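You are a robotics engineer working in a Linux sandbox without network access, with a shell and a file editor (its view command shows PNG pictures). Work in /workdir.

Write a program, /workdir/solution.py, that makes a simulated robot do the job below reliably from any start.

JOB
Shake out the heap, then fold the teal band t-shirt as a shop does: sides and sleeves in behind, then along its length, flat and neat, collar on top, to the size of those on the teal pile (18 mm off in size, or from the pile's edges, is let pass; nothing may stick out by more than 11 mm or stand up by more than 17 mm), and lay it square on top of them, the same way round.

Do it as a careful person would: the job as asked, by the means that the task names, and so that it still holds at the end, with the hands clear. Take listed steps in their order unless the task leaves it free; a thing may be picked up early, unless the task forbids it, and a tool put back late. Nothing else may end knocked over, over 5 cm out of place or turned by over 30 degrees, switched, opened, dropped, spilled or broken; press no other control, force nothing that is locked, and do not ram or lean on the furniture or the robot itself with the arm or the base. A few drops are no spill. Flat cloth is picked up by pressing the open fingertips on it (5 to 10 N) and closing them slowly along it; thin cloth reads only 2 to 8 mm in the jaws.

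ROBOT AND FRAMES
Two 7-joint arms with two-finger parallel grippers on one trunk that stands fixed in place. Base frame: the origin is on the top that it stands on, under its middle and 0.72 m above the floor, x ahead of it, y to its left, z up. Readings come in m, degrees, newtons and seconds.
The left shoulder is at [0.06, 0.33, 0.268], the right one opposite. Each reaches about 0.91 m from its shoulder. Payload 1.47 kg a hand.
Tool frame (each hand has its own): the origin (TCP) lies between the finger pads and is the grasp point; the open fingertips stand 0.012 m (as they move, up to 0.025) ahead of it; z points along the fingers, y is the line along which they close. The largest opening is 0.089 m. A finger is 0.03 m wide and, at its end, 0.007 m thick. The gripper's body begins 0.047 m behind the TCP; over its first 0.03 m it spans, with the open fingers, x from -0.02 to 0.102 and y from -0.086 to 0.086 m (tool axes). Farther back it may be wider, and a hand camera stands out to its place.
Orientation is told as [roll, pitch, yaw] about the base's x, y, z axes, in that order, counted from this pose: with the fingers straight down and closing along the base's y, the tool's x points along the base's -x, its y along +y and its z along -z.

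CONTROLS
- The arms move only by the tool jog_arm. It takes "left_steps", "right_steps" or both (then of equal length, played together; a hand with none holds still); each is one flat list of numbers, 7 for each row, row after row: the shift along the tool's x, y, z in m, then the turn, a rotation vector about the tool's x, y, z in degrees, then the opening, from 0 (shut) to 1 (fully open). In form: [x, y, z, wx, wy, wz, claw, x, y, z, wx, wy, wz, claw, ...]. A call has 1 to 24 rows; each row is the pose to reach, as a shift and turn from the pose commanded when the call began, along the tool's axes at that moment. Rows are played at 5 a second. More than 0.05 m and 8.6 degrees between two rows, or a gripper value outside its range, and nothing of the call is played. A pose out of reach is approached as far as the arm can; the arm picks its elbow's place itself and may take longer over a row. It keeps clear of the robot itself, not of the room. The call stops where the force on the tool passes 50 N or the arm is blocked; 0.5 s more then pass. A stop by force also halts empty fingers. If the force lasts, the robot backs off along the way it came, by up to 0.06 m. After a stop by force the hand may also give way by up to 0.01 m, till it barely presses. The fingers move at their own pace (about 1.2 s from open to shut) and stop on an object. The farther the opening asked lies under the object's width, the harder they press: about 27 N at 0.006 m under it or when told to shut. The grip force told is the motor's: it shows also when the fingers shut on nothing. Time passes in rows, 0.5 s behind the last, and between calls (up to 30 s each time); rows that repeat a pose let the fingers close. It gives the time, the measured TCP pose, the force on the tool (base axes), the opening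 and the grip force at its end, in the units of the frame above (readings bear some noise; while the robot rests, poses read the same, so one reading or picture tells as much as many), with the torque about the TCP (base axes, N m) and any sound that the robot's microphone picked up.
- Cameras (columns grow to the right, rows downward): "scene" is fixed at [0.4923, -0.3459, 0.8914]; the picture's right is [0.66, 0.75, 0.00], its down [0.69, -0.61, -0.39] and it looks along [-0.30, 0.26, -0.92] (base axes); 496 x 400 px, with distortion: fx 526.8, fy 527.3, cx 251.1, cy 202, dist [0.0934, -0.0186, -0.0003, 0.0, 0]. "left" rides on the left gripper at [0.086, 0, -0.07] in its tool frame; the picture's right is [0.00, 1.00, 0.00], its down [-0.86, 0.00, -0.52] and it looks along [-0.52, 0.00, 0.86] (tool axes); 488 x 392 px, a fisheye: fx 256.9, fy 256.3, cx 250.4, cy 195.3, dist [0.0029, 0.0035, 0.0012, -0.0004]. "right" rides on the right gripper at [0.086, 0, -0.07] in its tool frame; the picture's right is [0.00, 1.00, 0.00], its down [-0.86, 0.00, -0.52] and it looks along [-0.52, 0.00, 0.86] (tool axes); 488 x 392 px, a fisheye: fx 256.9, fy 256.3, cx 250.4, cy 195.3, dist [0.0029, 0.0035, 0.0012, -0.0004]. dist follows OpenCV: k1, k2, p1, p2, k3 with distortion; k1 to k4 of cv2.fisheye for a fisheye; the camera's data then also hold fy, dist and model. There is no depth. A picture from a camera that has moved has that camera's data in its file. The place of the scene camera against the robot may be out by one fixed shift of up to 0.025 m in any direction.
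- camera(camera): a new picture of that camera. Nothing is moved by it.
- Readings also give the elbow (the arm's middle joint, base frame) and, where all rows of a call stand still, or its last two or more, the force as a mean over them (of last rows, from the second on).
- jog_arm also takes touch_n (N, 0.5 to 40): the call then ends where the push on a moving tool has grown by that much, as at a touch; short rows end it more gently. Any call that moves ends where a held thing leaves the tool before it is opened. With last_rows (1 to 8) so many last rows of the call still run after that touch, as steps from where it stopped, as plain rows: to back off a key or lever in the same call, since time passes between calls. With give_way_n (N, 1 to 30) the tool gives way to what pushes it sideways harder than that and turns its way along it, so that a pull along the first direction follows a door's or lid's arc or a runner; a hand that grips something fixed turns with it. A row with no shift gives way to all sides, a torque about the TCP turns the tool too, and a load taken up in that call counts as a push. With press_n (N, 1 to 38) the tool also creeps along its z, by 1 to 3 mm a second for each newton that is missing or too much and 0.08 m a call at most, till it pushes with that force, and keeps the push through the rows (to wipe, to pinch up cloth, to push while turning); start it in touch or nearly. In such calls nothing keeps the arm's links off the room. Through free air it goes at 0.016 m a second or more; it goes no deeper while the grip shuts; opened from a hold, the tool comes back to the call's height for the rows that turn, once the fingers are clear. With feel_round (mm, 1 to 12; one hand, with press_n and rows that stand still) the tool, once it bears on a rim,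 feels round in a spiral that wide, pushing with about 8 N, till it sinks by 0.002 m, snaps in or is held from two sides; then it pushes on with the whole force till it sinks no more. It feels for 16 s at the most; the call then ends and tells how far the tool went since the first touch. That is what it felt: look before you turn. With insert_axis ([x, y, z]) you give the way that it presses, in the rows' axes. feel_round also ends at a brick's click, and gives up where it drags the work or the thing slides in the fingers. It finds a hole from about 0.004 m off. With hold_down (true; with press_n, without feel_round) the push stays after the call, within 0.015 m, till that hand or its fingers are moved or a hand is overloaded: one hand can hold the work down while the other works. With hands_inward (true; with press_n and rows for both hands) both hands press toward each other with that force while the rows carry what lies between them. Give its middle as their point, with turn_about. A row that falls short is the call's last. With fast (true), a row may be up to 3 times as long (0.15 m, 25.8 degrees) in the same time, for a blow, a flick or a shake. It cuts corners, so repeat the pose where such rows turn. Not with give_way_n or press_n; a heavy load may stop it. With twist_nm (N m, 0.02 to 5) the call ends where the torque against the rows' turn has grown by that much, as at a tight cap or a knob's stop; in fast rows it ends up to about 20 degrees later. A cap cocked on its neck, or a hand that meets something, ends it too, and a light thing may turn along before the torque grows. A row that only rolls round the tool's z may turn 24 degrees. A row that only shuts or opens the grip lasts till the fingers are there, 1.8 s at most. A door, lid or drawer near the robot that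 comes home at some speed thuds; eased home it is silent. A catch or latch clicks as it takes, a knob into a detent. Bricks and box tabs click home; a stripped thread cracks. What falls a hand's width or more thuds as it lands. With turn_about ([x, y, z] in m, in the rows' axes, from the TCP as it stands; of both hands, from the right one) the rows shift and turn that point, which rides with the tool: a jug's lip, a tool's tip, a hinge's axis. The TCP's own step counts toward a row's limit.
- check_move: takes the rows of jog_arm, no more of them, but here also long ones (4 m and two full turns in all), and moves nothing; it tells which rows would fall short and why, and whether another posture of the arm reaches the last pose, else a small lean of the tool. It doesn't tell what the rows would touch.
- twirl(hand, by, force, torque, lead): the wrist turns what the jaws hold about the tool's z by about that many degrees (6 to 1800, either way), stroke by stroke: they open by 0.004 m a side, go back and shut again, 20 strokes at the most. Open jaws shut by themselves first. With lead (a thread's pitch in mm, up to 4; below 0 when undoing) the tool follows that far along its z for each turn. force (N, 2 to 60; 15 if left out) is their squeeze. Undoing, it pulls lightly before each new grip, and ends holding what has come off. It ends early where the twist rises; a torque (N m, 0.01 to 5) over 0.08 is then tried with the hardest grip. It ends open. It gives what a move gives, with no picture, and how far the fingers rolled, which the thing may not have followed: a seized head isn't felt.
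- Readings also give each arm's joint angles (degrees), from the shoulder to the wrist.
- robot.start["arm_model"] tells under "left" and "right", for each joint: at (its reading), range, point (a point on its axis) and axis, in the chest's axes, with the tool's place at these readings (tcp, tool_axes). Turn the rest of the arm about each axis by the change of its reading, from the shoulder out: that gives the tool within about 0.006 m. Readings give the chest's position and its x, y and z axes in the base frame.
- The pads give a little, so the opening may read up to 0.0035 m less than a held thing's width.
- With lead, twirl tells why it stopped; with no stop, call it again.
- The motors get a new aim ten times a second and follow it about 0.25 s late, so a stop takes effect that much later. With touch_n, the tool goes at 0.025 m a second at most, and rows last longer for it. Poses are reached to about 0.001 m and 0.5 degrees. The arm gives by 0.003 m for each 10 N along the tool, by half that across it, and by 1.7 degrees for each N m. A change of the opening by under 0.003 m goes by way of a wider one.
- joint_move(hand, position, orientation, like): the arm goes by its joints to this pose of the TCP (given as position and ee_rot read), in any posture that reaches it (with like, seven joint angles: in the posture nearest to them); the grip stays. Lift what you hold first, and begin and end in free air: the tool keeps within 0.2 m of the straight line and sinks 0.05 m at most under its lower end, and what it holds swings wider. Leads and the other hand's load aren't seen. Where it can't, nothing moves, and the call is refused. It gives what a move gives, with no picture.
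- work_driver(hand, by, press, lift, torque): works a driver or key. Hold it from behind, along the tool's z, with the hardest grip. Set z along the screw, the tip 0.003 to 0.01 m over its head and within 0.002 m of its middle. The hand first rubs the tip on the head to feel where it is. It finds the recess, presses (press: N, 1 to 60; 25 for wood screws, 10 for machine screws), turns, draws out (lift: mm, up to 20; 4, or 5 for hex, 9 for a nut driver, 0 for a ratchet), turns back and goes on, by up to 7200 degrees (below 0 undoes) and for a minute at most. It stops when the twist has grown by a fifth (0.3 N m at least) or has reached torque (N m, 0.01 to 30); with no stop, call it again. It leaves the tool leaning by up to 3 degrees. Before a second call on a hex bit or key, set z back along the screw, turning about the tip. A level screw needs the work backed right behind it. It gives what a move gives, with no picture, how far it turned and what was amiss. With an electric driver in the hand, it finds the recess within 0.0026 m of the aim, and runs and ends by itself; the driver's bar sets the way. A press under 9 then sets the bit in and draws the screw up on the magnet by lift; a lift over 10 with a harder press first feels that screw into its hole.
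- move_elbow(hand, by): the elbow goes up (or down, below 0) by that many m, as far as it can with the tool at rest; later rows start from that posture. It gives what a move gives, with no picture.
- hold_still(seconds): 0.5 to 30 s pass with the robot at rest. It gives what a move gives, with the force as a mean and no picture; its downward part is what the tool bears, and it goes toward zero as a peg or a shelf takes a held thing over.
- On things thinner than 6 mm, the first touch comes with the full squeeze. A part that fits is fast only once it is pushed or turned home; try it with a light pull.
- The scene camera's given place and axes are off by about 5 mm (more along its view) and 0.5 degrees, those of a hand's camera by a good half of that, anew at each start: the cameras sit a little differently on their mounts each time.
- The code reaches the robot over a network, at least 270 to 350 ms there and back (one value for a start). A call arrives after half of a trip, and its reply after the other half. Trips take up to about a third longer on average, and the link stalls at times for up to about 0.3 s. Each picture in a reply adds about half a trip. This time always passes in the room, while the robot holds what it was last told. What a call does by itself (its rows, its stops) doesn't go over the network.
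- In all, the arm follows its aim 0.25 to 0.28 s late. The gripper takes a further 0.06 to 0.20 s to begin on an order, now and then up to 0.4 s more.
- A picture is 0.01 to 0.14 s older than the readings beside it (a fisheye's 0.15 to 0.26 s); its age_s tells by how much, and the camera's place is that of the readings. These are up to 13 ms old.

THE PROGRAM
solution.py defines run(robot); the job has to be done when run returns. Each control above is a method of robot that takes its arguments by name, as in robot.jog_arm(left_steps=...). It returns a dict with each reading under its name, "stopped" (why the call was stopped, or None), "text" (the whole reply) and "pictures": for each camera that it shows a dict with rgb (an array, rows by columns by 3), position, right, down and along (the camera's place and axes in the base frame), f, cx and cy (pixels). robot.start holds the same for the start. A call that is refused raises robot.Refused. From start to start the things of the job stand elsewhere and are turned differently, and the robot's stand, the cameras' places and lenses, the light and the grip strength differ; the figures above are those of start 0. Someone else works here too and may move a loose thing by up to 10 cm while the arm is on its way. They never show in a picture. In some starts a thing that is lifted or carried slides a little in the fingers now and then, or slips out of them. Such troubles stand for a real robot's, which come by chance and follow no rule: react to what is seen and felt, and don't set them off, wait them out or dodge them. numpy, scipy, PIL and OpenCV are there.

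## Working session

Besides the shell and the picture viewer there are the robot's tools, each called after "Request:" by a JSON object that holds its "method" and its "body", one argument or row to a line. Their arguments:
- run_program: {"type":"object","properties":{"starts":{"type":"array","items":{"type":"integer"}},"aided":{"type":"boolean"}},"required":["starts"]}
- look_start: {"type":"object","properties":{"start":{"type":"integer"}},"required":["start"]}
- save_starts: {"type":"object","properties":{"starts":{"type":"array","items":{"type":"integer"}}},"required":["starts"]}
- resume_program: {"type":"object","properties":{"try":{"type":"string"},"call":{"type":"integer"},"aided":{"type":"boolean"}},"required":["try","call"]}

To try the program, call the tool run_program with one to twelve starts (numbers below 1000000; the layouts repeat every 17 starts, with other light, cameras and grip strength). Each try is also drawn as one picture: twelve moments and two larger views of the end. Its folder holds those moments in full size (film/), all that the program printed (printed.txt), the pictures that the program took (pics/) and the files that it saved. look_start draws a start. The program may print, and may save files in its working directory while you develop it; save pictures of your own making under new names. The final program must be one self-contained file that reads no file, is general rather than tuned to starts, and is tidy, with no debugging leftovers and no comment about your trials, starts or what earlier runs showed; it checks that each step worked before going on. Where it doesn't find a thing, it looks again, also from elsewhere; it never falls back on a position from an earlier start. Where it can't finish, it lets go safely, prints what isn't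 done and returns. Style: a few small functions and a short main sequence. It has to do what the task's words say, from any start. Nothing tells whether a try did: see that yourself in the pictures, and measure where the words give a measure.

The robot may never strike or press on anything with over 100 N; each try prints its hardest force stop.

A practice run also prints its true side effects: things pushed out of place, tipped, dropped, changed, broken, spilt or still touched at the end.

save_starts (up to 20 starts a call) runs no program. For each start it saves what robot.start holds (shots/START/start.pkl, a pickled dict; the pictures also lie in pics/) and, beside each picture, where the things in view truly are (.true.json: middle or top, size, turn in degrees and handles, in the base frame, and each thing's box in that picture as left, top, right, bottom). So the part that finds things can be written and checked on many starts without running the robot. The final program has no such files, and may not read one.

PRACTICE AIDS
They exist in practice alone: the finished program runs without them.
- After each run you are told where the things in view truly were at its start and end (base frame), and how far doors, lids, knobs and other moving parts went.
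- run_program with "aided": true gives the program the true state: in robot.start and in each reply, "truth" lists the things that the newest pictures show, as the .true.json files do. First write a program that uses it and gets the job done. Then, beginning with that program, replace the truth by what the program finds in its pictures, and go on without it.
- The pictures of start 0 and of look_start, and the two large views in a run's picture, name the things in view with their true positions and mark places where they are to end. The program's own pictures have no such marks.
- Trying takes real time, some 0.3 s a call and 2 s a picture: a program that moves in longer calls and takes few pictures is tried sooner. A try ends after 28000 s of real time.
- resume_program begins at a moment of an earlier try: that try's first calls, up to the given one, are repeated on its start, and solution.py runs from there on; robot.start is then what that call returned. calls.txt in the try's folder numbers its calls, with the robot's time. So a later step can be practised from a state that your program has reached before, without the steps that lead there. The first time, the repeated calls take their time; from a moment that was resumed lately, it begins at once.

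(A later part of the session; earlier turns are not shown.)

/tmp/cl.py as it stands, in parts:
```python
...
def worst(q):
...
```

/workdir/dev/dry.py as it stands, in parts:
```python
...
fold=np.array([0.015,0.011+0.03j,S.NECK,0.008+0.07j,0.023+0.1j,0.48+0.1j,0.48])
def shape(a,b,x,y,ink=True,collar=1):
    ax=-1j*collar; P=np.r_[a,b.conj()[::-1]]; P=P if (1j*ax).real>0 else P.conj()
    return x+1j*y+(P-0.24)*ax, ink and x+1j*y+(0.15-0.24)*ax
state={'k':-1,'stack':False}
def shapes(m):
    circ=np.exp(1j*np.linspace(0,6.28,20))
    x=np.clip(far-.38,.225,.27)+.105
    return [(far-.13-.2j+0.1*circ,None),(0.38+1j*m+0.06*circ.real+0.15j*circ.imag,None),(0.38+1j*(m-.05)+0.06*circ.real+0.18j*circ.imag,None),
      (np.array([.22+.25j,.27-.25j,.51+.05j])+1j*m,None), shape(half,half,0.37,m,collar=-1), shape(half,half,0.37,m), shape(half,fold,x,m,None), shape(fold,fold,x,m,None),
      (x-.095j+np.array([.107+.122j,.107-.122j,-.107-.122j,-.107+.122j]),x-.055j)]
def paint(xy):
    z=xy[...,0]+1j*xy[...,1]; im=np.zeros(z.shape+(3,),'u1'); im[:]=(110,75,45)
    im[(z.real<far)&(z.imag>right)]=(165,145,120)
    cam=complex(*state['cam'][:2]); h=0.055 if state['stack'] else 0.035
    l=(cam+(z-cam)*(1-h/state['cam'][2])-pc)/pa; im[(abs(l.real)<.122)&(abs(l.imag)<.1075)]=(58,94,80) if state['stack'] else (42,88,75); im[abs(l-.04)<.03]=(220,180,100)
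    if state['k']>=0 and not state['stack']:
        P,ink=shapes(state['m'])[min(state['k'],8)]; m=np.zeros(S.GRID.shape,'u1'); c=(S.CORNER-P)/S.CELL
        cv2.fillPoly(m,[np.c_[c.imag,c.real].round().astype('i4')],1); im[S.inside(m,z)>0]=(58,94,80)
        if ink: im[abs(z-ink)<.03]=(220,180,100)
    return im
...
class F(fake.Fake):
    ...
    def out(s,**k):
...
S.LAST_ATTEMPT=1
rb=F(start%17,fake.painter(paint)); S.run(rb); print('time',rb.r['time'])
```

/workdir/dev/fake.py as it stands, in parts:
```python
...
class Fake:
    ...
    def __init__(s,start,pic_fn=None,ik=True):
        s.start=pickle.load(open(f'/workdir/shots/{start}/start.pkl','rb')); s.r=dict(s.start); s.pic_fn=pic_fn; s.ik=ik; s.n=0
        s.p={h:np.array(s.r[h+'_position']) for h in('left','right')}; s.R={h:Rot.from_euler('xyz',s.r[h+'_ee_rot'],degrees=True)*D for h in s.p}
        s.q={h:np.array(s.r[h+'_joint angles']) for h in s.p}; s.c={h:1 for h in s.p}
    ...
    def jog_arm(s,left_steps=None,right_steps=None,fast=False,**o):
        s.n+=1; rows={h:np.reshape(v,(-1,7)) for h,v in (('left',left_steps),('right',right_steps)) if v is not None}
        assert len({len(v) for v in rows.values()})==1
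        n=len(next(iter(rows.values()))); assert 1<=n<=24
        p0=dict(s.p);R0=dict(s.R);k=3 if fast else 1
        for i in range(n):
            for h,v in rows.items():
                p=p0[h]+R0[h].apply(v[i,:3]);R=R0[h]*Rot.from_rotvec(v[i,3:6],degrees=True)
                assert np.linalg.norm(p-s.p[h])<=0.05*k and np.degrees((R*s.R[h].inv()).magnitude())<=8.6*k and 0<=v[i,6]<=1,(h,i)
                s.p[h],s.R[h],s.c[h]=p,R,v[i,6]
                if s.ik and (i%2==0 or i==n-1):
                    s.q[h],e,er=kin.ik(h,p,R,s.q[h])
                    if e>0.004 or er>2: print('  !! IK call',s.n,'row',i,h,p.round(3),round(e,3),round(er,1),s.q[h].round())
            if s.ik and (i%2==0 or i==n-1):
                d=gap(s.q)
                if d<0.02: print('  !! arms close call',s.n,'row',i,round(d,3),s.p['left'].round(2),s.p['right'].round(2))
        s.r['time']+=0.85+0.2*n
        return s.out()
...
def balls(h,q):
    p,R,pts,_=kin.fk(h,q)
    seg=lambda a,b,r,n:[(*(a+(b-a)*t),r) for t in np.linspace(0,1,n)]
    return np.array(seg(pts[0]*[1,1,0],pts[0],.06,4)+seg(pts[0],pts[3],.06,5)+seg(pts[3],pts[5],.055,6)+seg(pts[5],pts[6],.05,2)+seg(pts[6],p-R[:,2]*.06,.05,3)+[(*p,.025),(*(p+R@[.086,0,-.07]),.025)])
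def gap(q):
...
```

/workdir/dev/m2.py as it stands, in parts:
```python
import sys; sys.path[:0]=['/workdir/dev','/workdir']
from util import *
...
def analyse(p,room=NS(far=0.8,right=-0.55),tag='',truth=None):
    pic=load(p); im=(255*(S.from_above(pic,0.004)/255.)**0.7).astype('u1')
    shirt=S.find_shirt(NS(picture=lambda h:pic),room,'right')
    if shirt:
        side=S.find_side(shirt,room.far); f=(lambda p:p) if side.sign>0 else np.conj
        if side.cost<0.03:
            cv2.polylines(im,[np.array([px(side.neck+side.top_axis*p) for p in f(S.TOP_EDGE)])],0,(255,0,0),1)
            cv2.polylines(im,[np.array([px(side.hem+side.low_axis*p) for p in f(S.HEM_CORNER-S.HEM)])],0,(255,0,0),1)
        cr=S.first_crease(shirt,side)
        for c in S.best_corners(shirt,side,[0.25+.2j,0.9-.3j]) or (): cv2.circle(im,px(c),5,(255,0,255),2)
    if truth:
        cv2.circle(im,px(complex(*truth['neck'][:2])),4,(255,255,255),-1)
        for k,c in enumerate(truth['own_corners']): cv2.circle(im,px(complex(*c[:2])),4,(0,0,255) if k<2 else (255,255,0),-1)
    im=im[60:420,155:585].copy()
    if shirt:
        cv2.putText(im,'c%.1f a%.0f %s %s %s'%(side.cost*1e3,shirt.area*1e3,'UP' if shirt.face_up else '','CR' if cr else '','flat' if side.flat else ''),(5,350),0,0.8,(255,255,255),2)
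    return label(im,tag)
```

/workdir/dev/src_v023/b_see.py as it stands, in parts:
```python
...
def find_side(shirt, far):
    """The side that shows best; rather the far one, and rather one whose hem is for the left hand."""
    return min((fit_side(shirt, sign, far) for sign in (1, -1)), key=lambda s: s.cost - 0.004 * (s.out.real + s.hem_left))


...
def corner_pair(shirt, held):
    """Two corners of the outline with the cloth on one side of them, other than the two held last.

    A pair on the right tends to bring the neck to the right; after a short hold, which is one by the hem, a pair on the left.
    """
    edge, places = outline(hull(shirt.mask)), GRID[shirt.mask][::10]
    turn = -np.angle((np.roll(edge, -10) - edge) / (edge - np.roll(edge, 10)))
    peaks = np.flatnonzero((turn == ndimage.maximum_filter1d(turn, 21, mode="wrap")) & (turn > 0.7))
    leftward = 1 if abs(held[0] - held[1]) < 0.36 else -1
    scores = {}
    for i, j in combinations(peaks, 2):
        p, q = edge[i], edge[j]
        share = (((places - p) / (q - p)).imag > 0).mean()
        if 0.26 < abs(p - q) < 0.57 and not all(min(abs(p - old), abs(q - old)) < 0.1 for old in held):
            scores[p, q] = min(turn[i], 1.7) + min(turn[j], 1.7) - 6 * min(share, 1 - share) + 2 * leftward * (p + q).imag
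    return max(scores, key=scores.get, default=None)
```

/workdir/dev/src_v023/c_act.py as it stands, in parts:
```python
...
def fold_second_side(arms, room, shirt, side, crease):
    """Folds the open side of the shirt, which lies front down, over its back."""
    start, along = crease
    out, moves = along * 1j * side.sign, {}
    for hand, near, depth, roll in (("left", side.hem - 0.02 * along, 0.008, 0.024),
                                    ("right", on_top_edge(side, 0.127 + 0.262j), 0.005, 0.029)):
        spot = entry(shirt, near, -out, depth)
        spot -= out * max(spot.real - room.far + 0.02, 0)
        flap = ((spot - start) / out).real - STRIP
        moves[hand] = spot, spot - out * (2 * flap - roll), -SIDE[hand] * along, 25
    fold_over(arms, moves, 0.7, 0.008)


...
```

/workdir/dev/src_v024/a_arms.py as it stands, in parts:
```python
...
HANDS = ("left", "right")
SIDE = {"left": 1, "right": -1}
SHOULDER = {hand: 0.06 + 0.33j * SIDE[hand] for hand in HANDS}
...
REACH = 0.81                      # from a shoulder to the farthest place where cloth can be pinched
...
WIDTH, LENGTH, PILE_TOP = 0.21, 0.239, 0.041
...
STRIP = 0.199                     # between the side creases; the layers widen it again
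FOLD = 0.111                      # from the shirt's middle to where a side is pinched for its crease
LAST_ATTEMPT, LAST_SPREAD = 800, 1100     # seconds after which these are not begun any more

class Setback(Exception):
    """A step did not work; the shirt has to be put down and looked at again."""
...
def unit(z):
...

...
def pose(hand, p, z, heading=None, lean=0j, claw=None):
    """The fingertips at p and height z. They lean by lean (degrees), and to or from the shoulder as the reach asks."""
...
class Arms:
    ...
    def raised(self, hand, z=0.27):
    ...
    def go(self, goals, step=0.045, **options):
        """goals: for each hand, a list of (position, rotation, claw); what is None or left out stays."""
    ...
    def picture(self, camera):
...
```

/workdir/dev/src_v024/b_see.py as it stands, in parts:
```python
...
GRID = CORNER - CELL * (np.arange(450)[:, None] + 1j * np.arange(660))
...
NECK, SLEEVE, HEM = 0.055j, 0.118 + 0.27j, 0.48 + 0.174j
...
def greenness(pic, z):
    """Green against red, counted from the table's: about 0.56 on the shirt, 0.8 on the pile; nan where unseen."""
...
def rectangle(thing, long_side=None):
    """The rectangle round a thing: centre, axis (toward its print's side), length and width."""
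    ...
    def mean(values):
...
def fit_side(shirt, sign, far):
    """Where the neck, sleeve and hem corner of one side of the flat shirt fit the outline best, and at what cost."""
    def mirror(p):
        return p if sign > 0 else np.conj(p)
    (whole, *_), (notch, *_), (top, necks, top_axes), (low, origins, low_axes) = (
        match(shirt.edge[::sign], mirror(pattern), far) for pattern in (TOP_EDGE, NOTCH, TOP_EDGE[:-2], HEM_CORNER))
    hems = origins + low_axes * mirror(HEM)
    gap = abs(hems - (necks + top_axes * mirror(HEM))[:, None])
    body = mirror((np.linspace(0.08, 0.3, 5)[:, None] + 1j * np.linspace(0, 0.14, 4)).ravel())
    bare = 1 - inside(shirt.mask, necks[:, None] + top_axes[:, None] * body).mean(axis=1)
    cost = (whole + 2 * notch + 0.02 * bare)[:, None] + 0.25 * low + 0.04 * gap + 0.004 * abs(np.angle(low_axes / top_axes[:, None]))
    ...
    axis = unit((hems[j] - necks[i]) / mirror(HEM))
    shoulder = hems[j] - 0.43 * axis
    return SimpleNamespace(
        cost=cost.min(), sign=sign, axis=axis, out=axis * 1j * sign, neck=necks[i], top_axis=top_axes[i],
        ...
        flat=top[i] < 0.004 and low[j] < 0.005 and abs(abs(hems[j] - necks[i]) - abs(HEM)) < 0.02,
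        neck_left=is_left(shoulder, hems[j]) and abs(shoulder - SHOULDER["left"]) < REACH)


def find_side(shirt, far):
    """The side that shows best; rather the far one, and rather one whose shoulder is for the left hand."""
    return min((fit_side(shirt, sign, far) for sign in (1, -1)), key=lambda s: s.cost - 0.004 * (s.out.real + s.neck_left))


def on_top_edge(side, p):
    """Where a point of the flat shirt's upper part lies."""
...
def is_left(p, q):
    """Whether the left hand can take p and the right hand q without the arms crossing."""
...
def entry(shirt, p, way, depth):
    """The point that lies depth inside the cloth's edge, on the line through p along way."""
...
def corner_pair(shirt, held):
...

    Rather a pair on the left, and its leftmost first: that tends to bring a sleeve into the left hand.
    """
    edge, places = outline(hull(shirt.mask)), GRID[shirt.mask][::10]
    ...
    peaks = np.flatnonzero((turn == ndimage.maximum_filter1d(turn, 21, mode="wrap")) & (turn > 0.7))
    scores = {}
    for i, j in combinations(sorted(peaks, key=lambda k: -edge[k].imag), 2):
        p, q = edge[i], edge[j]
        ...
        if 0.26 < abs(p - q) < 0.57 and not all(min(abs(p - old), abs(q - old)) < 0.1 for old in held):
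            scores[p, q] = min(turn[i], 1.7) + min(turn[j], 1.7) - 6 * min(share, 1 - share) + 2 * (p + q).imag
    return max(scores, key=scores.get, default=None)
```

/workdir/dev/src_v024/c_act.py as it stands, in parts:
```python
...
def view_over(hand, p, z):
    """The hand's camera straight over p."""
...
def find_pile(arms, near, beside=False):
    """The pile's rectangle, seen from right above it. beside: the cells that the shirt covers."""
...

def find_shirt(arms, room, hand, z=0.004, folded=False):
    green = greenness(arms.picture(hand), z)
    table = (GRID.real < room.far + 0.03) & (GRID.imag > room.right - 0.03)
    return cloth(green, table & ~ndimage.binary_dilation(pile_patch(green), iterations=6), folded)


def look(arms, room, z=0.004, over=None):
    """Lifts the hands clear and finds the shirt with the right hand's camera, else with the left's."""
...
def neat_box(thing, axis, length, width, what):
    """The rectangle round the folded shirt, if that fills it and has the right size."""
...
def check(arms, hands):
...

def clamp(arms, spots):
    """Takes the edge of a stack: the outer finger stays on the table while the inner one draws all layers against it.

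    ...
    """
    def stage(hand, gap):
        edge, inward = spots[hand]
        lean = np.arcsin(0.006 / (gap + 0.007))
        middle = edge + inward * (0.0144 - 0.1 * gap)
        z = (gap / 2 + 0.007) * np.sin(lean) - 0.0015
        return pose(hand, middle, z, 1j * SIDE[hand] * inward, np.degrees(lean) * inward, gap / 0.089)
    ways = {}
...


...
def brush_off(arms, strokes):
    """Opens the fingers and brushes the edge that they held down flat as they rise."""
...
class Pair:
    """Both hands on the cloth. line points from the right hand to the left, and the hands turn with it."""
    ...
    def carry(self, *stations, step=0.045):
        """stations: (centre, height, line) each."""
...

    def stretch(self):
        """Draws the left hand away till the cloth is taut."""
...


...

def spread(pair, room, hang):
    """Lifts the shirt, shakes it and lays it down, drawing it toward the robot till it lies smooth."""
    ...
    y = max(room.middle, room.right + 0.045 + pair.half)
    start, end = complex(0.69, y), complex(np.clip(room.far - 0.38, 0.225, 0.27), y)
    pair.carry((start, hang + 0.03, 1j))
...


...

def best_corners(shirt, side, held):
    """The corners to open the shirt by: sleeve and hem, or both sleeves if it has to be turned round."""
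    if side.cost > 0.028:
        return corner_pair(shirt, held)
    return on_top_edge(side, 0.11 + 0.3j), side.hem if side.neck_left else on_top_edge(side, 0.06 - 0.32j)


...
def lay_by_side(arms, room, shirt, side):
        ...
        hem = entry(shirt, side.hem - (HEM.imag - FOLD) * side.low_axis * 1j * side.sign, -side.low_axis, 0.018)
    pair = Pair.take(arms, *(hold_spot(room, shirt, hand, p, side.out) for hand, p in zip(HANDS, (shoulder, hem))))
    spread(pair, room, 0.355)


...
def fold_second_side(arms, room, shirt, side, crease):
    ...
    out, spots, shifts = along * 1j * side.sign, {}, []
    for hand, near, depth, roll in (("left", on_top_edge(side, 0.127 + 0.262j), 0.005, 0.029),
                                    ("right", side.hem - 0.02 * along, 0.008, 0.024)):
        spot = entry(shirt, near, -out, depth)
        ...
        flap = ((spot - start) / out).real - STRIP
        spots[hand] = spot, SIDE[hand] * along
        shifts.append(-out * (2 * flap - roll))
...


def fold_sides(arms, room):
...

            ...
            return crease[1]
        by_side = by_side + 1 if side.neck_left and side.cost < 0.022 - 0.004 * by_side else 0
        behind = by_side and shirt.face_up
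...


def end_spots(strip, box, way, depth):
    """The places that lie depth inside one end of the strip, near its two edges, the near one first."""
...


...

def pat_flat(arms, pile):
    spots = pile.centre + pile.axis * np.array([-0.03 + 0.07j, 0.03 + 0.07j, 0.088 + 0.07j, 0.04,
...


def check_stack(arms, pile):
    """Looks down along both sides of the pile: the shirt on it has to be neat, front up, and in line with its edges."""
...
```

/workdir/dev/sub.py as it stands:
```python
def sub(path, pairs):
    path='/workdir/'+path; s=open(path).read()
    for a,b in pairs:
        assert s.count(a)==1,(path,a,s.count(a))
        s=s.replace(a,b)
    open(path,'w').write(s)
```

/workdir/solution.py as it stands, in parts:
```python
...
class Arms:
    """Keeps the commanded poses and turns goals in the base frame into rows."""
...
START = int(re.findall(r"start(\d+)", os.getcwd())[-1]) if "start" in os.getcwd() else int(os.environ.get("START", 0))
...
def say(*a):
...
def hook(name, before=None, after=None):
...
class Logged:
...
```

View /workdir/view/a.png

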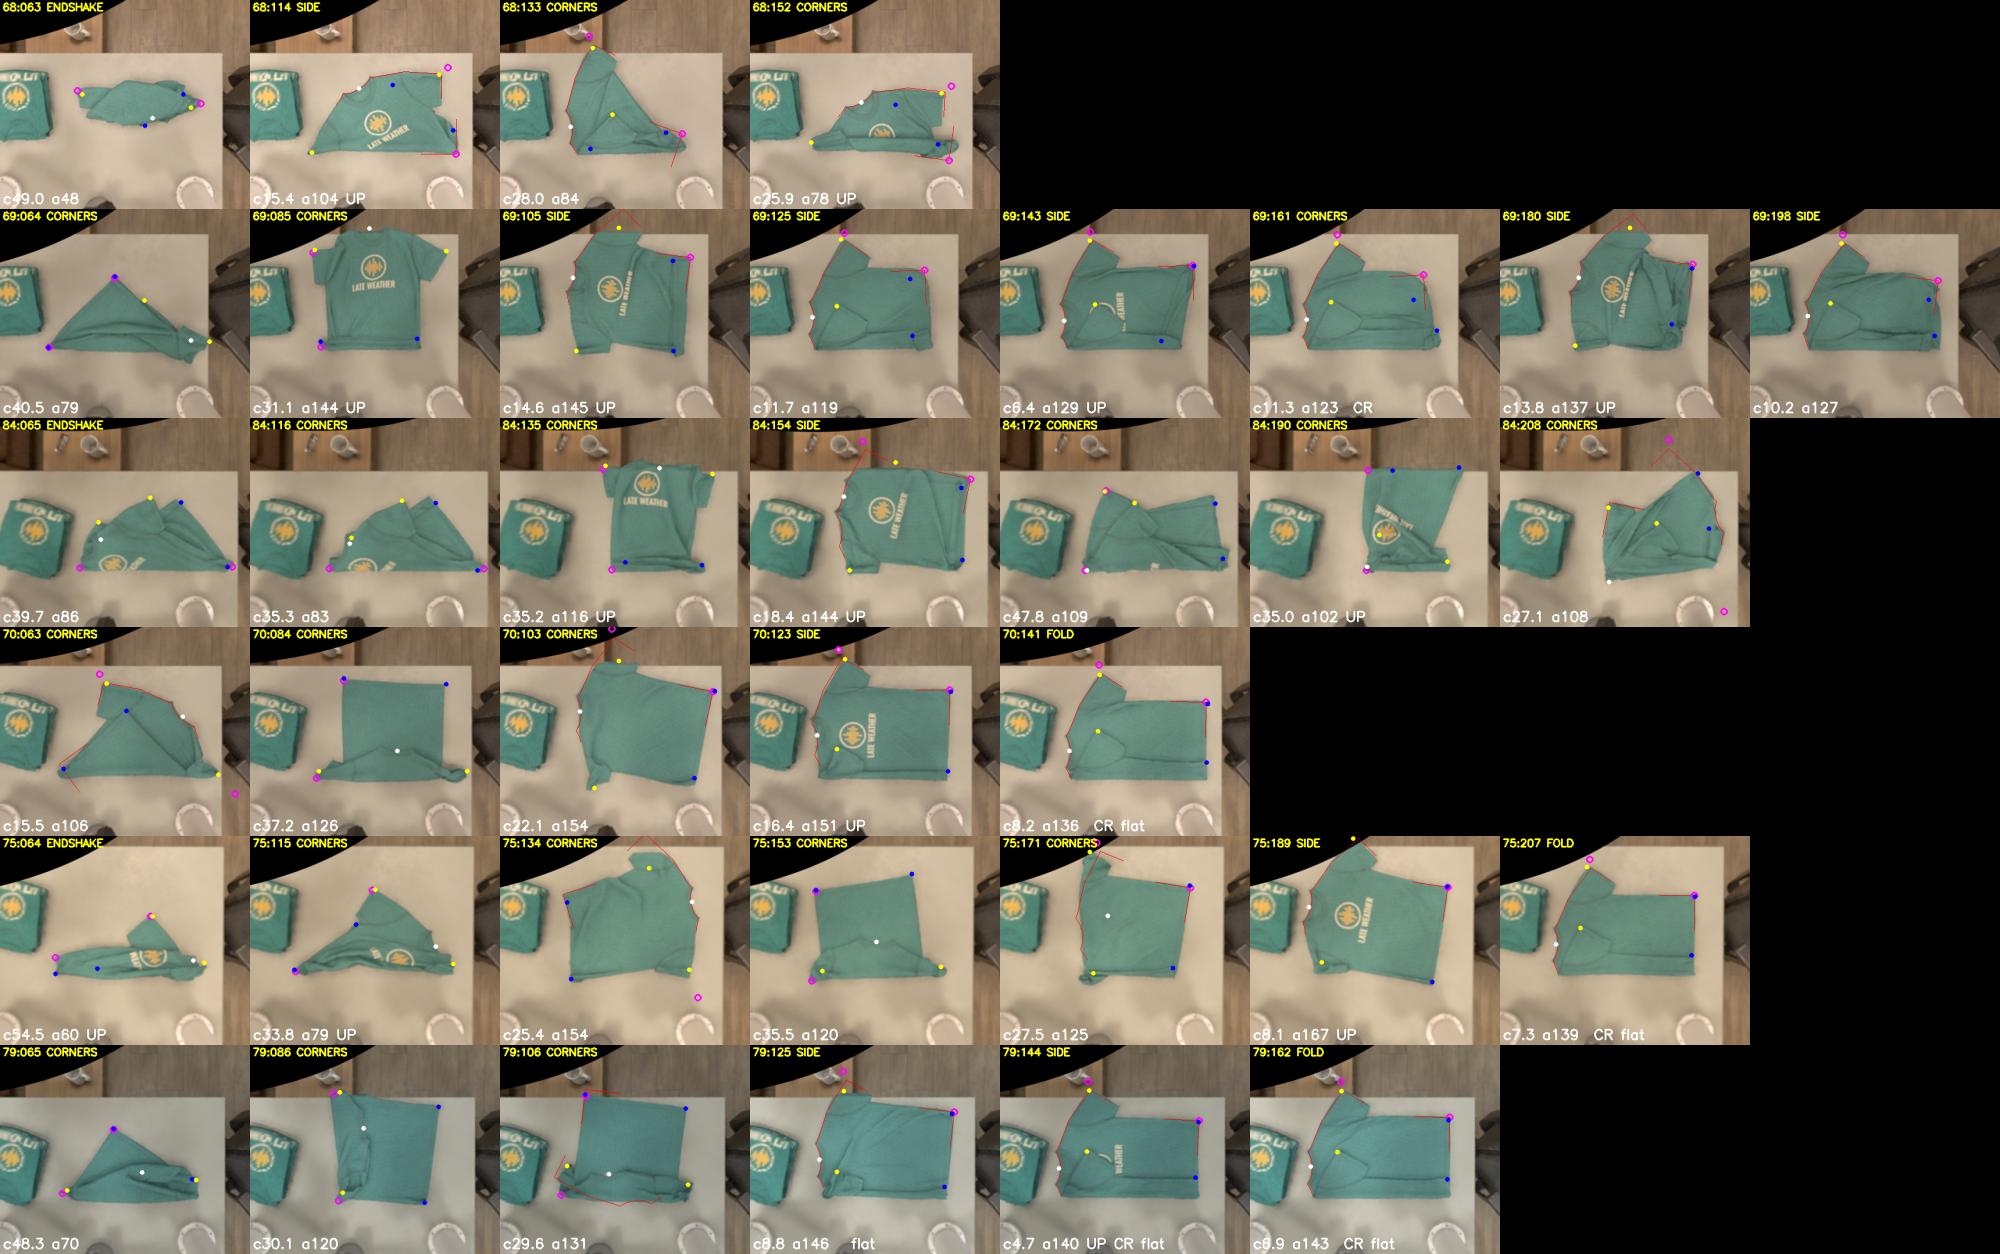

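```bash
cd /workdir; cat > /tmp/e1.py <<'EOF'
import sys; sys.path.insert(0,'/workdir/dev')
from sub import sub
sub('src/b_see.py',[
('''    shoulder = hems[j] - 0.43 * axis
''',''),
('''        neck_left=is_left(shoulder, hems[j]) and abs(shoulder - SHOULDER["left"]) < REACH)''',
 '''        hem_left=is_left(hems[j], hems[j] - 0.43 * axis) and abs(hems[j] - SHOULDER["left"]) < REACH + 0.06)'''),
('rather one whose shoulder is for the left hand','rather one whose hem is for the left hand'),
('s.out.real + s.neck_left','s.out.real + s.hem_left'),
('''    Rather a pair on the left, and its leftmost first: that tends to bring a sleeve into the left hand.
''','''    A pair on the right tends to bring the neck to the right; after a short hold, which is one by the hem, a pair on the left.
'''),
('''    scores = {}
    for i, j in combinations(sorted(peaks, key=lambda k: -edge[k].imag), 2):''',
'''    leftward, scores = 1 if abs(held[0] - held[1]) < 0.35 else -1, {}
    for i, j in combinations(sorted(peaks, key=lambda k: -leftward * edge[k].real, reverse=True), 2):'''),
('+ 2 * (p + q).imag','+ 2 * leftward * (p + q).imag'),
])
sub('src/b_see.py',[('sorted(peaks, key=lambda k: -leftward * edge[k].real, reverse=True)','sorted(peaks, key=lambda k: leftward * edge[k].real)')])
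s=open('src/c_act.py').read()
a=s.index('def end_spots'); b=s.index('def pat_flat')
s=s[:a]+'''def end_spots(thing, box, way):
    """For each hand, a place on that end of the cloth, by its far or its near edge, and the way inward from there."""
    end = box.centre + way * box.length / 2
    outs = sorted((1j * way, -1j * way), key=lambda out: -out.real)
    middle = np.mean([entry(thing, end - 0.06 * way + out * box.width / 2, -out, 0) for out in outs]) + 0.04 * way
    return {hand: (entry(thing, middle + out * HOLD, -way, 0), -way) for hand, out in zip(HANDS, outs)}


def fold_length(arms, room, axis):
    """Lifts the hem, which draws the strip to the left, and lays it on the shoulders. Returns where the packet lies."""
    strip = look(arms, room, 0.007)
    box = neat_box(strip, axis, HEM.real, STRIP, "strip")
    clamp(arms, end_spots(strip, box, box.axis), H_THICK)
    pair, drag = Pair(arms), min(room.middle + 0.235, 0.05) - box.centre.imag
    crease = box.centre + drag * box.axis
    pair.carry((pair.centre, 0.07, pair.line), (pair.centre + (drag - H_LOSS) * box.axis, 0.25, pair.line), step=0.035)
    pair.carry((crease - 0.01 * box.axis, 0.19, pair.line), step=0.035)
    half = find_shirt(arms, room, "left", 0.007, ((GRID - crease) / box.axis).real < -0.06)
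    if half is None:
        raise Setback("the collar is not in sight")
    shoulders = np.mean([p for p, _ in end_spots(half, rectangle(half, box.axis), -box.axis).values()])
    pair.lay(shoulders + H_SHORT * box.axis, 0.014, H_LEAN)
    return shoulders + 0.1 * box.axis


# ---------------------------------------------------------------- stacking

def lay_on_pile(arms, room, near, axis):
    """Takes the packet, which lies collar down, by its open end and draws it on to the pile the other way up."""
    shirt = look(arms, room, 0.016, near)
    packet = neat_box(shirt, axis, LENGTH, WIDTH, "packet")
    pile = room.pile = find_pile(arms, room.pile.centre, ndimage.binary_dilation(shirt.mask, iterations=5))
    clamp(arms, end_spots(shirt, packet, -packet.axis), P_THICK)
    start, end, line = pile.centre + pile.axis * (LENGTH / 2 - P_START), pile.centre + pile.axis * (P_END - LENGTH / 2), pile.axis * 1j
    pair = Pair(arms)
    pair.carry((pair.centre + 0.04 * packet.axis, 0.1, pair.line), (pair.centre + 0.14 * packet.axis, 0.23, pair.line), step=0.035)
    pair.carry((pair.centre + 0.03 * packet.axis, 0.28, unit(pair.line + line)), (start, 0.28, line), step=0.035)
    pair.carry((start, PILE_TOP + P_HANG, line), step=0.025)
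    pair.lay(end, PILE_TOP + 0.014, P_LEAN)
    arms.go({"left": [arms.raised("left")], "right": [pose("right", complex(0.36, room.middle), 0.27)]})


'''+s[b:]
open('src/c_act.py','w').write(s)
sub('src/c_act.py',[
('''def find_shirt(arms, room, hand, z=0.004, folded=False):
    green = greenness(arms.picture(hand), z)
    table = (GRID.real < room.far + 0.03) & (GRID.imag > room.right - 0.03)
''','''def find_shirt(arms, room, hand, z=0.004, within=True, folded=False):
    green = greenness(arms.picture(hand), z)
    table = (GRID.real < room.far + 0.03) & (GRID.imag > room.right - 0.03) & within
'''),
('def clamp(arms, spots):','def clamp(arms, spots, thick):'),
('np.arcsin(0.006 / (gap + 0.007))','np.arcsin(thick / (gap + 0.007))'),
('pose(hand, middle, z, 1j * SIDE[hand] * inward, np.degrees(lean) * inward, gap / 0.089)','pose(hand, middle, z, max(1j * inward, -1j * inward, key=np.real), np.degrees(lean) * inward, gap / 0.089)'),
('''    def stretch(self):''','''    def lay(self, end, height, lean):
        """Sinks to end in a low arc, so that the hanging cloth lies down behind the hands, and lets go."""
        arms, way, n = self.arms, unit(end - self.centre), 12
        arc = [(t + BULGE * np.sin(np.pi * t), t - BULGE * np.sin(np.pi * t), t) for t in np.arange(1, n + 1) / n]
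        arms.go({hand: [pose(hand, self.centre + (end - self.centre) * on + SIDE[hand] * self.half * self.line,
                             self.z + (height - self.z) * down, self.twist[hand] * self.line, -lean * t * way)
                        for on, down, t in arc] for hand in HANDS})
        check(arms, HANDS)
        brush_off(arms, {hand: STROKE * way for hand in HANDS})

    def stretch(self):'''),
('def spread(pair, room, hang):','def spread(pair, room, hang, near=0.225):'),
('complex(np.clip(room.far - 0.38, 0.225, 0.27), y)','complex(near, y)'),
('''def best_corners(shirt, side, held):
    """The corners to open the shirt by: sleeve and hem, or both sleeves if it has to be turned round."""''',
'''def best_corners(shirt, side, held, stuck):
    """The corners to open the shirt by: hem and sleeve, or both sleeves to turn it round or to let the hem fall open."""'''),
('''    return on_top_edge(side, 0.11 + 0.3j), side.hem if side.neck_left else on_top_edge(side, 0.06 - 0.32j)''',
'''    return side.hem if side.hem_left and not stuck else on_top_edge(side, 0.06 - 0.32j), on_top_edge(side, 0.11 + 0.3j)'''),
('zip(HANDS, (shoulder, hem))))\n    spread(pair, room, 0.355)','zip(HANDS, (hem, shoulder))))\n    spread(pair, room, 0.355, np.clip(room.far - 0.38, 0.225, 0.27))'),
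('''(("left", on_top_edge(side, 0.127 + 0.262j), 0.005, 0.029),
                                    ("right", side.hem - 0.02 * along, 0.008, 0.024)):''',
'''(("left", side.hem - 0.02 * along, 0.008, 0.024),
                                    ("right", on_top_edge(side, 0.127 + 0.262j), 0.005, 0.029)):'''),
('spots[hand] = spot, SIDE[hand] * along','spots[hand] = spot, -SIDE[hand] * along'),
('''        by_side = by_side + 1 if side.neck_left and''','''        stuck = by_side > 1
        by_side = by_side + 1 if side.hem_left and'''),
('best_corners(shirt, side, held)\n        by_corners','best_corners(shirt, side, held, stuck)\n        by_corners'),
])
sub('src/a_arms.py',[('LAST_ATTEMPT, LAST','''HOLD = 0.088                      # from the strip's middle to each hand that holds one of its ends
H_THICK, H_LOSS, H_SHORT, H_LEAN = 0.003, 0.16, 0.035, 20
P_THICK, P_START, P_END, P_HANG, P_LEAN = 0.006, 0.015, 0.06, 0.17, 20
BULGE, STROKE = 0.1, 0.012
LAST_ATTEMPT, LAST''')])
EOF
python /tmp/e1.py; sed -i 's/S.best_corners(shirt,side,\[0.25+.2j,0.9-.3j\])/S.best_corners(shirt,side,[0.25+.2j,0.9-.3j],False)/' dev/m2.py
sed -i 's/def shape(a,b,x,y,ink=True,collar=1)/def shape(a,b,x,y,ink=True,collar=-1)/; s/shape(half,half,0.37,m,collar=-1)/shape(half,half,0.37,m,collar=1)/' dev/dry.py
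python - <<'EOF'
import sys; sys.path.insert(0,'/workdir/dev')
from sub import sub
sub('/workdir/dev/dry.py',[("(x-.095j+np.array([.107+.122j,.107-.122j,-.107-.122j,-.107+.122j]),x-.055j)]","shape(fold,fold,x,min(m+.235,.05),None),(x+1j*min(m+.235,.05)-.12j+np.array([.105+.12j,.105-.095j,.055-.12j,-.055-.12j,-.105-.095j,-.105+.12j]),None)]"),("min(state['k'],8)","min(state['k'],9)"),("shape(fold,fold,x,m,None),\n","shape(fold,fold,x,m-.0135,None),\n")])
EOF
sh dev/build.sh; for s in 0 4 8 10 11 16; do (python dev/dry.py $s > /tmp/dry$s.txt 2>&1 &) ; done; sleep 75; tail -n 30 /tmp/dry{0,4,8,10,11,16}.txt; grep -h "^STRIP\|^ROOM" runs/023_start{53,57,58,61,67}/log.txt runs/022_start{34,43,47}/log.txt | cut -c1-200
```

```text
==> /tmp/dry0.txt <==

==> /tmp/dry4.txt <==

==> /tmp/dry8.txt <==

==> /tmp/dry10.txt <==

==> /tmp/dry11.txt <==

==> /tmp/dry16.txt <==
ROOM far=0.6000 right=-0.4300 middle=-0.1488 {'centre': (0.3741+0.26j), 'axis': (0.9703-0.2419j), 'length': 0.244, 'width': 0.215}
STRIP {'centre': (0.2946-0.1483j), 'axis': (-0.1219+0.9925j), 'length': 0.4742, 'width': 0.2073} beyond 0.0085 fill 0.978 [199, 208, 207, 209, 202, 199, 199]
STRIP {'centre': (0.2914-0.147j), 'axis': (-0.1478+0.989j), 'length': 0.4725, 'width': 0.2001} beyond 0.0082 fill 0.979 [195, 203, 197, 195, 197, 196, 195]
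ROOM far=0.6500 right=-0.3800 middle=-0.0704 {'centre': (0.4296+0.3408j), 'axis': (0.9636-0.2672j), 'length': 0.244, 'width': 0.215}
STRIP {'centre': (0.3307-0.0735j), 'axis': (-0.1478+0.989j), 'length': 0.4671, 'width': 0.2028} beyond 0.0081 fill 0.985 [197, 201, 201, 202, 201, 202, 198]
ROOM far=0.6850 right=-0.4320 middle=-0.1095 {'centre': (0.4607+0.2916j), 'axis': (0.9863-0.165j), 'length': 0.244, 'width': 0.215}
STRIP {'centre': (0.327-0.1113j), 'axis': (-0.1305+0.9914j), 'length': 0.48, 'width': 0.1983} beyond 0.0058 fill 0.984 [199, 199, 198, 197, 196, 194, 191]
ROOM far=0.6880 right=-0.4340 middle=-0.1469 {'centre': (0.5447+0.2673j), 'axis': (0.9537+0.3007j), 'length': 0.244, 'width': 0.215}
STRIP {'centre': (0.3312-0.1447j), 'axis': (-0.1219+0.9925j), 'length': 0.4776, 'width': 0.2035} beyond 0.0069 fill 0.975 [201, 204, 204, 203, 201, 198, 192]
ROOM far=0.5540 right=-0.4800 middle=-0.2030 {'centre': (0.3259+0.2082j), 'axis': (0.9636-0.2672j), 'length': 0.244, 'width': 0.215}
STRIP {'centre': (0.2978-0.1979j), 'axis': (-0.1392+0.9903j), 'length': 0.4783, 'width': 0.201} beyond 0.0055 fill 0.982 [200, 199, 197, 201, 199, 198, 197]
ROOM namespace(far=np.float64(0.556), right=np.float64(-0.43000000000000005), pile=namespace(centre=np.complex128(0.37027753296095495+0.26888672822753606j), axis=np.complex128(0.9986295347545738+0.052
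STRIP {'centre': (0.3069-0.114j), 'axis': (-0.1219+0.9925j), 'length': 0.4809, 'width': 0.2135} beyond 0.0025 fill 0.967
ROOM namespace(far=np.float64(0.685), right=np.float64(-0.378), pile=namespace(centre=np.complex128(0.5405968835269798+0.3416186350622406j), axis=np.complex128(0.958819734868193+0.28401534470392265j),
STRIP {'centre': (0.3325-0.0659j), 'axis': (-0.1219+0.9925j), 'length': 0.4731, 'width': 0.2109} beyond 0.0022 fill 0.981
ROOM namespace(far=np.float64(0.687), right=np.float64(-0.38), pile=namespace(centre=np.complex128(0.5371326421194133+0.35100821775012414j), axis=np.complex128(0.9510565162951535+0.3090169943749474j),
STRIP {'centre': (0.3286-0.0561j), 'axis': (-0.0958+0.9954j), 'length': 0.4718, 'width': 0.2161} beyond 0.0036 fill 0.975Traceback (most recent call last):
  File "<stdin>", line 3, in <module>
  File "/workdir/dev/sub.py", line 2, in sub
    path='/workdir/'+path; s=open(path).read()
                             ~~~~^^^^^^
FileNotFoundError: [Errno 2] No such file or directory: '/workdir//workdir/dev/dry.py'
```

```bash
cd /workdir; pkill -f dry.py; nproc; python - <<'EOF'
import sys; sys.path.insert(0,'/workdir/dev')
from sub import sub
sub('dev/dry.py',[("(x-.095j+np.array([.107+.122j,.107-.122j,-.107-.122j,-.107+.122j]),x-.055j)]","shape(fold,fold,x,min(m+.235,.05),None),(x+1j*min(m+.235,.05)-.12j+np.array([.105+.12j,.105-.095j,.055-.12j,-.055-.12j,-.105-.095j,-.105+.12j]),None)]"),("min(state['k'],8)","min(state['k'],9)"),("shape(fold,fold,x,m,None),\n","shape(fold,fold,x,m-.0135,None),\n")])
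EOF
export OMP_NUM_THREADS=1 OPENBLAS_NUM_THREADS=1; time (for s in 0 8 16; do python -u dev/dry.py $s > /tmp/dry$s.txt 2>&1 & done; wait); tail -n 30 /tmp/dry{0,8,16}.txt
```

```text
2
==> /tmp/dry0.txt <==
  !! arms close call 80 row 6 0.007 [ 0.42 -0.16  0.03] [ 0.25 -0.16  0.03]
  !! arms close call 80 row 8 0.006 [ 0.42 -0.16  0.03] [ 0.25 -0.16  0.03]
  !! arms close call 80 row 9 0.006 [ 0.42 -0.16  0.03] [ 0.25 -0.16  0.03]
  !! arms close call 81 row 0 0.011 [ 0.42 -0.15  0.04] [ 0.24 -0.15  0.04]
  !! arms close call 81 row 2 0.016 [ 0.42 -0.14  0.08] [ 0.24 -0.14  0.08]
  !! arms close call 81 row 4 0.016 [ 0.42 -0.12  0.12] [ 0.24 -0.12  0.12]
  !! arms close call 81 row 6 0.016 [ 0.42 -0.08  0.18] [ 0.24 -0.08  0.18]
  !! arms close call 81 row 8 0.016 [ 0.42 -0.04  0.23] [ 0.24 -0.04  0.23]
  !! arms close call 81 row 9 0.016 [ 0.42 -0.02  0.25] [ 0.24 -0.02  0.25]
  !! arms close call 82 row 0 0.016 [ 0.42 -0.    0.26] [ 0.24 -0.02  0.26]
  !! arms close call 82 row 2 0.016 [0.41 0.03 0.28] [ 0.25 -0.03  0.28]
  !! arms close call 82 row 4 0.016 [0.4  0.05 0.29] [ 0.26 -0.04  0.29]
  !! arms close call 82 row 6 0.016 [0.39 0.08 0.3 ] [ 0.27 -0.05  0.3 ]
  !! arms close call 82 row 8 0.016 [0.41 0.13 0.3 ] [ 0.31 -0.01  0.3 ]
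  !! arms close call 82 row 10 0.016 [0.42 0.19 0.3 ] [0.34 0.03 0.3 ]
  !! arms close call 82 row 12 0.016 [0.43 0.24 0.3 ] [0.38 0.07 0.3 ]
  !! arms close call 82 row 14 0.016 [0.45 0.29 0.3 ] [0.42 0.12 0.3 ]
  !! arms close call 82 row 16 0.016 [0.46 0.34 0.3 ] [0.46 0.16 0.3 ]
  !! arms close call 83 row 0 0.018 [0.47 0.36 0.28] [0.47 0.18 0.28]
  !! arms close call 83 row 2 0.016 [0.47 0.36 0.24] [0.48 0.18 0.24]
  !! arms close call 84 row 0 0.016 [0.45 0.36 0.23] [0.46 0.18 0.23]
  !! arms close call 84 row 2 0.016 [0.41 0.36 0.21] [0.42 0.18 0.21]
  !! arms close call 84 row 4 0.016 [0.38 0.36 0.19] [0.39 0.18 0.19]
  !! arms close call 84 row 6 0.016 [0.35 0.35 0.16] [0.36 0.18 0.16]
  !! arms close call 84 row 8 0.016 [0.33 0.35 0.13] [0.33 0.18 0.13]
  !! arms close call 84 row 10 0.019 [0.31 0.35 0.1 ] [0.31 0.18 0.1 ]
PAT call 86 t 186
STACK beyond 0.0005 fill 1.008 call 91 t 203
DONE call 91 t 203
time 203.34999999999988

==> /tmp/dry8.txt <==
  !! arms close call 80 row 2 0.016 [ 0.45 -0.16  0.03] [ 0.28 -0.16  0.03]
  !! arms close call 80 row 4 0.016 [ 0.45 -0.16  0.03] [ 0.28 -0.16  0.03]
  !! arms close call 80 row 6 0.016 [ 0.45 -0.16  0.03] [ 0.28 -0.16  0.03]
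  !! arms close call 80 row 8 0.014 [ 0.45 -0.17  0.03] [ 0.28 -0.16  0.03]
  !! arms close call 80 row 9 0.014 [ 0.45 -0.17  0.03] [ 0.28 -0.16  0.03]
  !! arms close call 81 row 0 0.015 [ 0.45 -0.16  0.04] [ 0.28 -0.16  0.04]
  !! arms close call 81 row 2 0.016 [ 0.45 -0.14  0.08] [ 0.28 -0.14  0.08]
  !! arms close call 81 row 4 0.016 [ 0.45 -0.12  0.12] [ 0.28 -0.12  0.12]
  !! arms close call 81 row 6 0.016 [ 0.45 -0.08  0.18] [ 0.28 -0.08  0.18]
  !! arms close call 81 row 8 0.016 [ 0.45 -0.04  0.23] [ 0.28 -0.04  0.23]
  !! arms close call 81 row 9 0.016 [ 0.45 -0.02  0.25] [ 0.28 -0.02  0.25]
  !! arms close call 82 row 0 0.016 [ 0.45 -0.    0.26] [ 0.28 -0.02  0.26]
  !! arms close call 82 row 2 0.016 [0.45 0.03 0.28] [ 0.28 -0.03  0.28]
  !! arms close call 82 row 4 0.016 [0.44 0.06 0.3 ] [ 0.29 -0.04  0.3 ]
  !! arms close call 82 row 6 0.016 [0.44 0.1  0.3 ] [ 0.32 -0.02  0.3 ]
  !! arms close call 82 row 8 0.016 [0.46 0.15 0.3 ] [0.35 0.02 0.3 ]
  !! arms close call 82 row 10 0.016 [0.48 0.21 0.3 ] [0.39 0.06 0.3 ]
  !! arms close call 82 row 12 0.016 [0.5  0.26 0.3 ] [0.42 0.11 0.3 ]
  !! arms close call 82 row 14 0.016 [0.52 0.32 0.3 ] [0.46 0.15 0.3 ]
  !! arms close call 84 row 4 0.017 [0.47 0.43 0.19] [0.44 0.26 0.19]
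  !! arms close call 84 row 6 0.016 [0.44 0.44 0.16] [0.42 0.26 0.16]
  !! arms close call 84 row 8 0.016 [0.42 0.44 0.13] [0.39 0.27 0.13]
  !! arms close call 84 row 10 0.016 [0.4  0.44 0.1 ] [0.37 0.27 0.1 ]
  !! arms close call 84 row 11 0.016 [0.39 0.45 0.08] [0.36 0.27 0.08]
  !! arms close call 85 row 0 0.016 [0.39 0.45 0.08] [0.36 0.27 0.08]
  !! arms close call 85 row 2 0.016 [0.37 0.45 0.11] [0.35 0.27 0.11]
PAT call 86 t 188
STACK beyond 0.0004 fill 1.009 call 91 t 205
DONE call 91 t 205
time 204.54999999999987

==> /tmp/dry16.txt <==
  !! arms close call 80 row 2 0.008 [ 0.42 -0.18  0.03] [ 0.24 -0.18  0.03]
  !! arms close call 80 row 4 0.007 [ 0.42 -0.18  0.03] [ 0.25 -0.17  0.03]
  !! arms close call 80 row 6 0.006 [ 0.42 -0.18  0.03] [ 0.25 -0.17  0.03]
  !! arms close call 80 row 8 0.004 [ 0.42 -0.18  0.03] [ 0.25 -0.18  0.03]
  !! arms close call 80 row 9 0.004 [ 0.42 -0.18  0.03] [ 0.25 -0.18  0.03]
  !! arms close call 81 row 0 0.009 [ 0.42 -0.17  0.04] [ 0.24 -0.17  0.04]
  !! arms close call 81 row 2 0.016 [ 0.42 -0.15  0.08] [ 0.24 -0.15  0.08]
  !! arms close call 81 row 4 0.016 [ 0.42 -0.13  0.12] [ 0.24 -0.13  0.12]
  !! arms close call 81 row 6 0.016 [ 0.42 -0.09  0.18] [ 0.24 -0.09  0.18]
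  !! arms close call 81 row 8 0.016 [ 0.42 -0.05  0.23] [ 0.24 -0.05  0.23]
  !! arms close call 81 row 9 0.016 [ 0.42 -0.03  0.25] [ 0.24 -0.03  0.25]
  !! arms close call 82 row 0 0.016 [ 0.42 -0.02  0.26] [ 0.24 -0.04  0.26]
  !! arms close call 82 row 2 0.016 [0.41 0.01 0.28] [ 0.25 -0.04  0.28]
  !! arms close call 82 row 4 0.016 [0.41 0.04 0.3 ] [ 0.26 -0.05  0.3 ]
  !! arms close call 82 row 6 0.016 [0.41 0.08 0.3 ] [ 0.28 -0.04  0.3 ]
  !! arms close call 82 row 8 0.016 [0.42 0.14 0.3 ] [ 0.31 -0.    0.3 ]
  !! arms close call 82 row 10 0.016 [0.43 0.19 0.3 ] [0.34 0.03 0.3 ]
  !! arms close call 82 row 12 0.016 [0.44 0.24 0.3 ] [0.38 0.07 0.3 ]
  !! arms close call 82 row 13 0.016 [0.44 0.26 0.3 ] [0.4  0.09 0.3 ]
  !! arms close call 83 row 0 0.016 [0.44 0.26 0.28] [0.4  0.09 0.28]
  !! arms close call 83 row 2 0.016 [0.44 0.26 0.24] [0.4  0.09 0.24]
  !! arms close call 84 row 0 0.016 [0.42 0.27 0.23] [0.38 0.1  0.23]
  !! arms close call 84 row 2 0.016 [0.39 0.28 0.21] [0.34 0.11 0.21]
  !! arms close call 84 row 4 0.016 [0.36 0.29 0.19] [0.31 0.12 0.19]
  !! arms close call 84 row 6 0.016 [0.33 0.29 0.16] [0.28 0.12 0.16]
  !! arms close call 84 row 8 0.018 [0.31 0.3  0.13] [0.26 0.13 0.13]
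PAT call 86 t 187
STACK beyond 0.0003 fill 1.012 call 91 t 204
DONE call 91 t 204
time 203.7499999999999
real	0m36.718s
user	1m9.778s
sys	0m1.088s
```

```bash
cd /workdir; python - <<'EOF'
import sys; sys.path.insert(0,'/workdir/dev')
from sub import sub
sub('dev/fake.py',[("+[(*p,.025),(*(p+R@[.086,0,-.07]),.025)])","+[(*p,.025)])"),
("if d<0.02: print(","if d<0.045 and d<s.worst.get(s.n,1)-0.01: s.worst[s.n]=d; print("),("s.ik=ik; s.n=0","s.ik=ik; s.n=0; s.worst={}")])
sub('src/c_act.py',[("min(room.middle + 0.235, 0.05)","min(room.middle + 0.25, 0.07)")])
sub('dev/dry.py',[("shape(fold,fold,x,min(m+.235,.05),None),(x+1j*min(m+.235,.05)","shape(fold,fold,x,min(m+.25,.07),None),(x+1j*min(m+.25,.07)"),
("rb=F(start%17","if os.environ.get('EXP'): state['k']=6\nrb=F(start%17")])
EOF
cat > dev/zz_exp.py <<'EOF'


_LAY = {0:(.54,-.43,.367+.267j,93),1:(.645,-.37,.412+.301j,95),2:(.595,-.43,.372+.262j,76),4:(.6,-.53,.358+.209j,105),5:(.64,-.38,.417+.356j,111),6:(.635,-.37,.423+.336j,74),7:(.69,-.43,.455+.29j,80),8:(.64,-.37,.441+.349j,82),9:(.74,-.37,.54+.341j,106),10:(.69,-.43,.544+.263j,107),11:(.55,-.43,.317+.296j,74),12:(.55,-.43,.345+.251j,99),13:(.74,-.37,.541+.345j,107),14:(.74,-.37,.557+.3j,97),15:(.74,-.38,.536+.32j,111),16:(.545,-.48,.319+.206j,75)}


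def dev_room():
    far, right, c, yaw = _LAY[START % 17]
    pile = SimpleNamespace(centre=c, axis=np.exp(1j * np.radians(yaw - 90)), length=LENGTH, width=WIDTH, print=0.013 - 0.004j)
    left = (pile.centre + pile.axis * (np.array([-1, 1]) * LENGTH - 1j * WIDTH) / 2).imag.min()
    return SimpleNamespace(far=far, right=right, pile=pile, middle=max(left - 0.275, right + 0.27))


def note(arms, *cams):
    for c in cams:
        arms.picture(c)


def soft(name, fallback):
    f = globals()[name]
    def g(*a):
        try:
            return f(*a)
        except Setback:
            return fallback(*a)
    globals()[name] = g


soft("neat_box", lambda thing, axis, *a: rectangle(thing, axis))
hook("check", lambda arms, hands: note(arms, "scene", "left"))
hook("brush_off", after=lambda r, arms, s: note(arms, "scene", "left"))
hook("end_spots", after=lambda r, *a: say("  spots", np.array([p for p, _ in r.values()])))


def run(robot):
    arms = Arms(Logged(robot)); room = dev_room(); axis = 1j
    try:
        packet = fold_length(arms, room, axis)
        lay_on_pile(arms, room, packet, axis)
        arms.go({"left": [view_over("left", room.pile.centre, 0.32)]}); note(arms, "left")
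        pat_flat(arms, room.pile)
        check_stack(arms, room.pile)
    except Setback:
        note(arms, "scene", "left", "right")
EOF
export OMP_NUM_THREADS=1 OPENBLAS_NUM_THREADS=1; sh dev/build.sh; (for s in 0 16; do python -u dev/dry.py $s > /tmp/dry$s.txt 2>&1 & done; wait); tail -n 30 /tmp/dry{0,16}.txt; cat dev/zz_exp.py >> solution.py; EXP=1 python dev/dry.py 6 | tail; sed -n '83,87p' runs/023_start57/calls.txt;  sed -n '101,105p' runs/023_start58/calls.txt
```

```text
==> /tmp/dry0.txt <==
SHAKE call 2 t 3
CORNERS call 30 t 66
CORNERS call 41 t 89
SIDE call 52 t 113
FOLD call 63 t 135
STRIP beyond 0.0037 fill 1.002 call 69 t 146
  !! arms close call 70 row 0 0.035 [0.42 0.13 0.24] [0.24 0.13 0.24]
  !! arms close call 71 row 2 0.045 [0.42 0.1  0.02] [0.24 0.1  0.02]
  !! arms close call 72 row 6 0.037 [0.42 0.12 0.24] [0.24 0.12 0.24]
  !! arms close call 73 row 0 0.038 [0.42 0.11 0.25] [0.24 0.11 0.25]
PACKET beyond 0.0000 fill 0.991 call 77 t 164
PAT call 86 t 186
STACK beyond 0.0005 fill 1.008 call 91 t 203
DONE call 91 t 203
time 203.1499999999999

==> /tmp/dry16.txt <==
SHAKE call 2 t 3
CORNERS call 30 t 66
CORNERS call 41 t 89
SIDE call 52 t 113
FOLD call 63 t 135
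STRIP beyond 0.0044 fill 1.002 call 69 t 147
  !! arms close call 72 row 6 0.042 [0.42 0.09 0.24] [0.24 0.1  0.24]
  !! arms close call 73 row 0 0.042 [0.42 0.09 0.25] [0.24 0.09 0.25]
PACKET beyond 0.0000 fill 0.989 call 77 t 164
PAT call 86 t 187
STACK beyond 0.0003 fill 1.012 call 91 t 204
DONE call 91 t 204
time 203.7499999999999
STRIP beyond 0.0037 fill 1.002 call 2 t 2
  !! arms close call 3 row 0 0.025 [0.45 0.17 0.24] [0.27 0.17 0.24]
  !! arms close call 4 row 0 0.04 [0.45 0.14 0.02] [0.27 0.14 0.02]
83 257.5 s jog_arm
84 260.0 s jog_arm
85 263.9 s jog_arm
86 264.2 s camera
87 270.6 s jog_arm
101 308.8 s jog_arm
102 311.6 s jog_arm
103 315.5 s jog_arm
104 315.8 s camera
105 322.2 s jog_arm
Traceback (most recent call last):
  File "/workdir/dev/dry.py", line 51, in <module>
    rb=F(start%17,fake.painter(paint)); S.run(rb); print('time',rb.r['time'])
                                        ~~~~~^^^^
  File "/workdir/solution.py", line 961, in run
    packet = fold_length(arms, room, axis)
  File "/workdir/solution.py", line 724, in fold_length
    clamp(arms, end_spots(strip, box, box.axis), H_THICK)
    ~~~~~^^^^^^^^^^^^^^^^^^^^^^^^^^^^^^^^^^^^^^^^^^^^^^^^
  File "/workdir/solution.py", line 488, in clamp
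    check(arms, spots)
    ~~~~~^^^^^^^^^^^^^
  File "/workdir/solution.py", line 861, in g
    if before: before(*a, **k)
               ~~~~~~^^^^^^^^^
  File "/workdir/solution.py", line 953, in <lambda>
    hook("check", lambda arms, hands: note(arms, "scene", "left"))
                                      ~~~~^^^^^^^^^^^^^^^^^^^^^^^
  File "/workdir/solution.py", line 939, in note
    arms.picture(c)
    ~~~~~~~~~~~~^^^
  File "/workdir/solution.py", line 153, in picture
    return self.robot.camera(camera=camera)["pictures"][camera]
           ~~~~~~~~~~~~~~~~~^^^^^^^^^^^^^^^
  File "/workdir/solution.py", line 904, in call
    r = getattr(self.r, name)(**k)
  File "/workdir/dev/dry.py", line 42, in camera
    state['cam']=s.p[camera]+s.R[camera].apply([.086,0,-.07]); return super().camera(camera)
                 ~~~^^^^^^^^
KeyError: 'scene'
```

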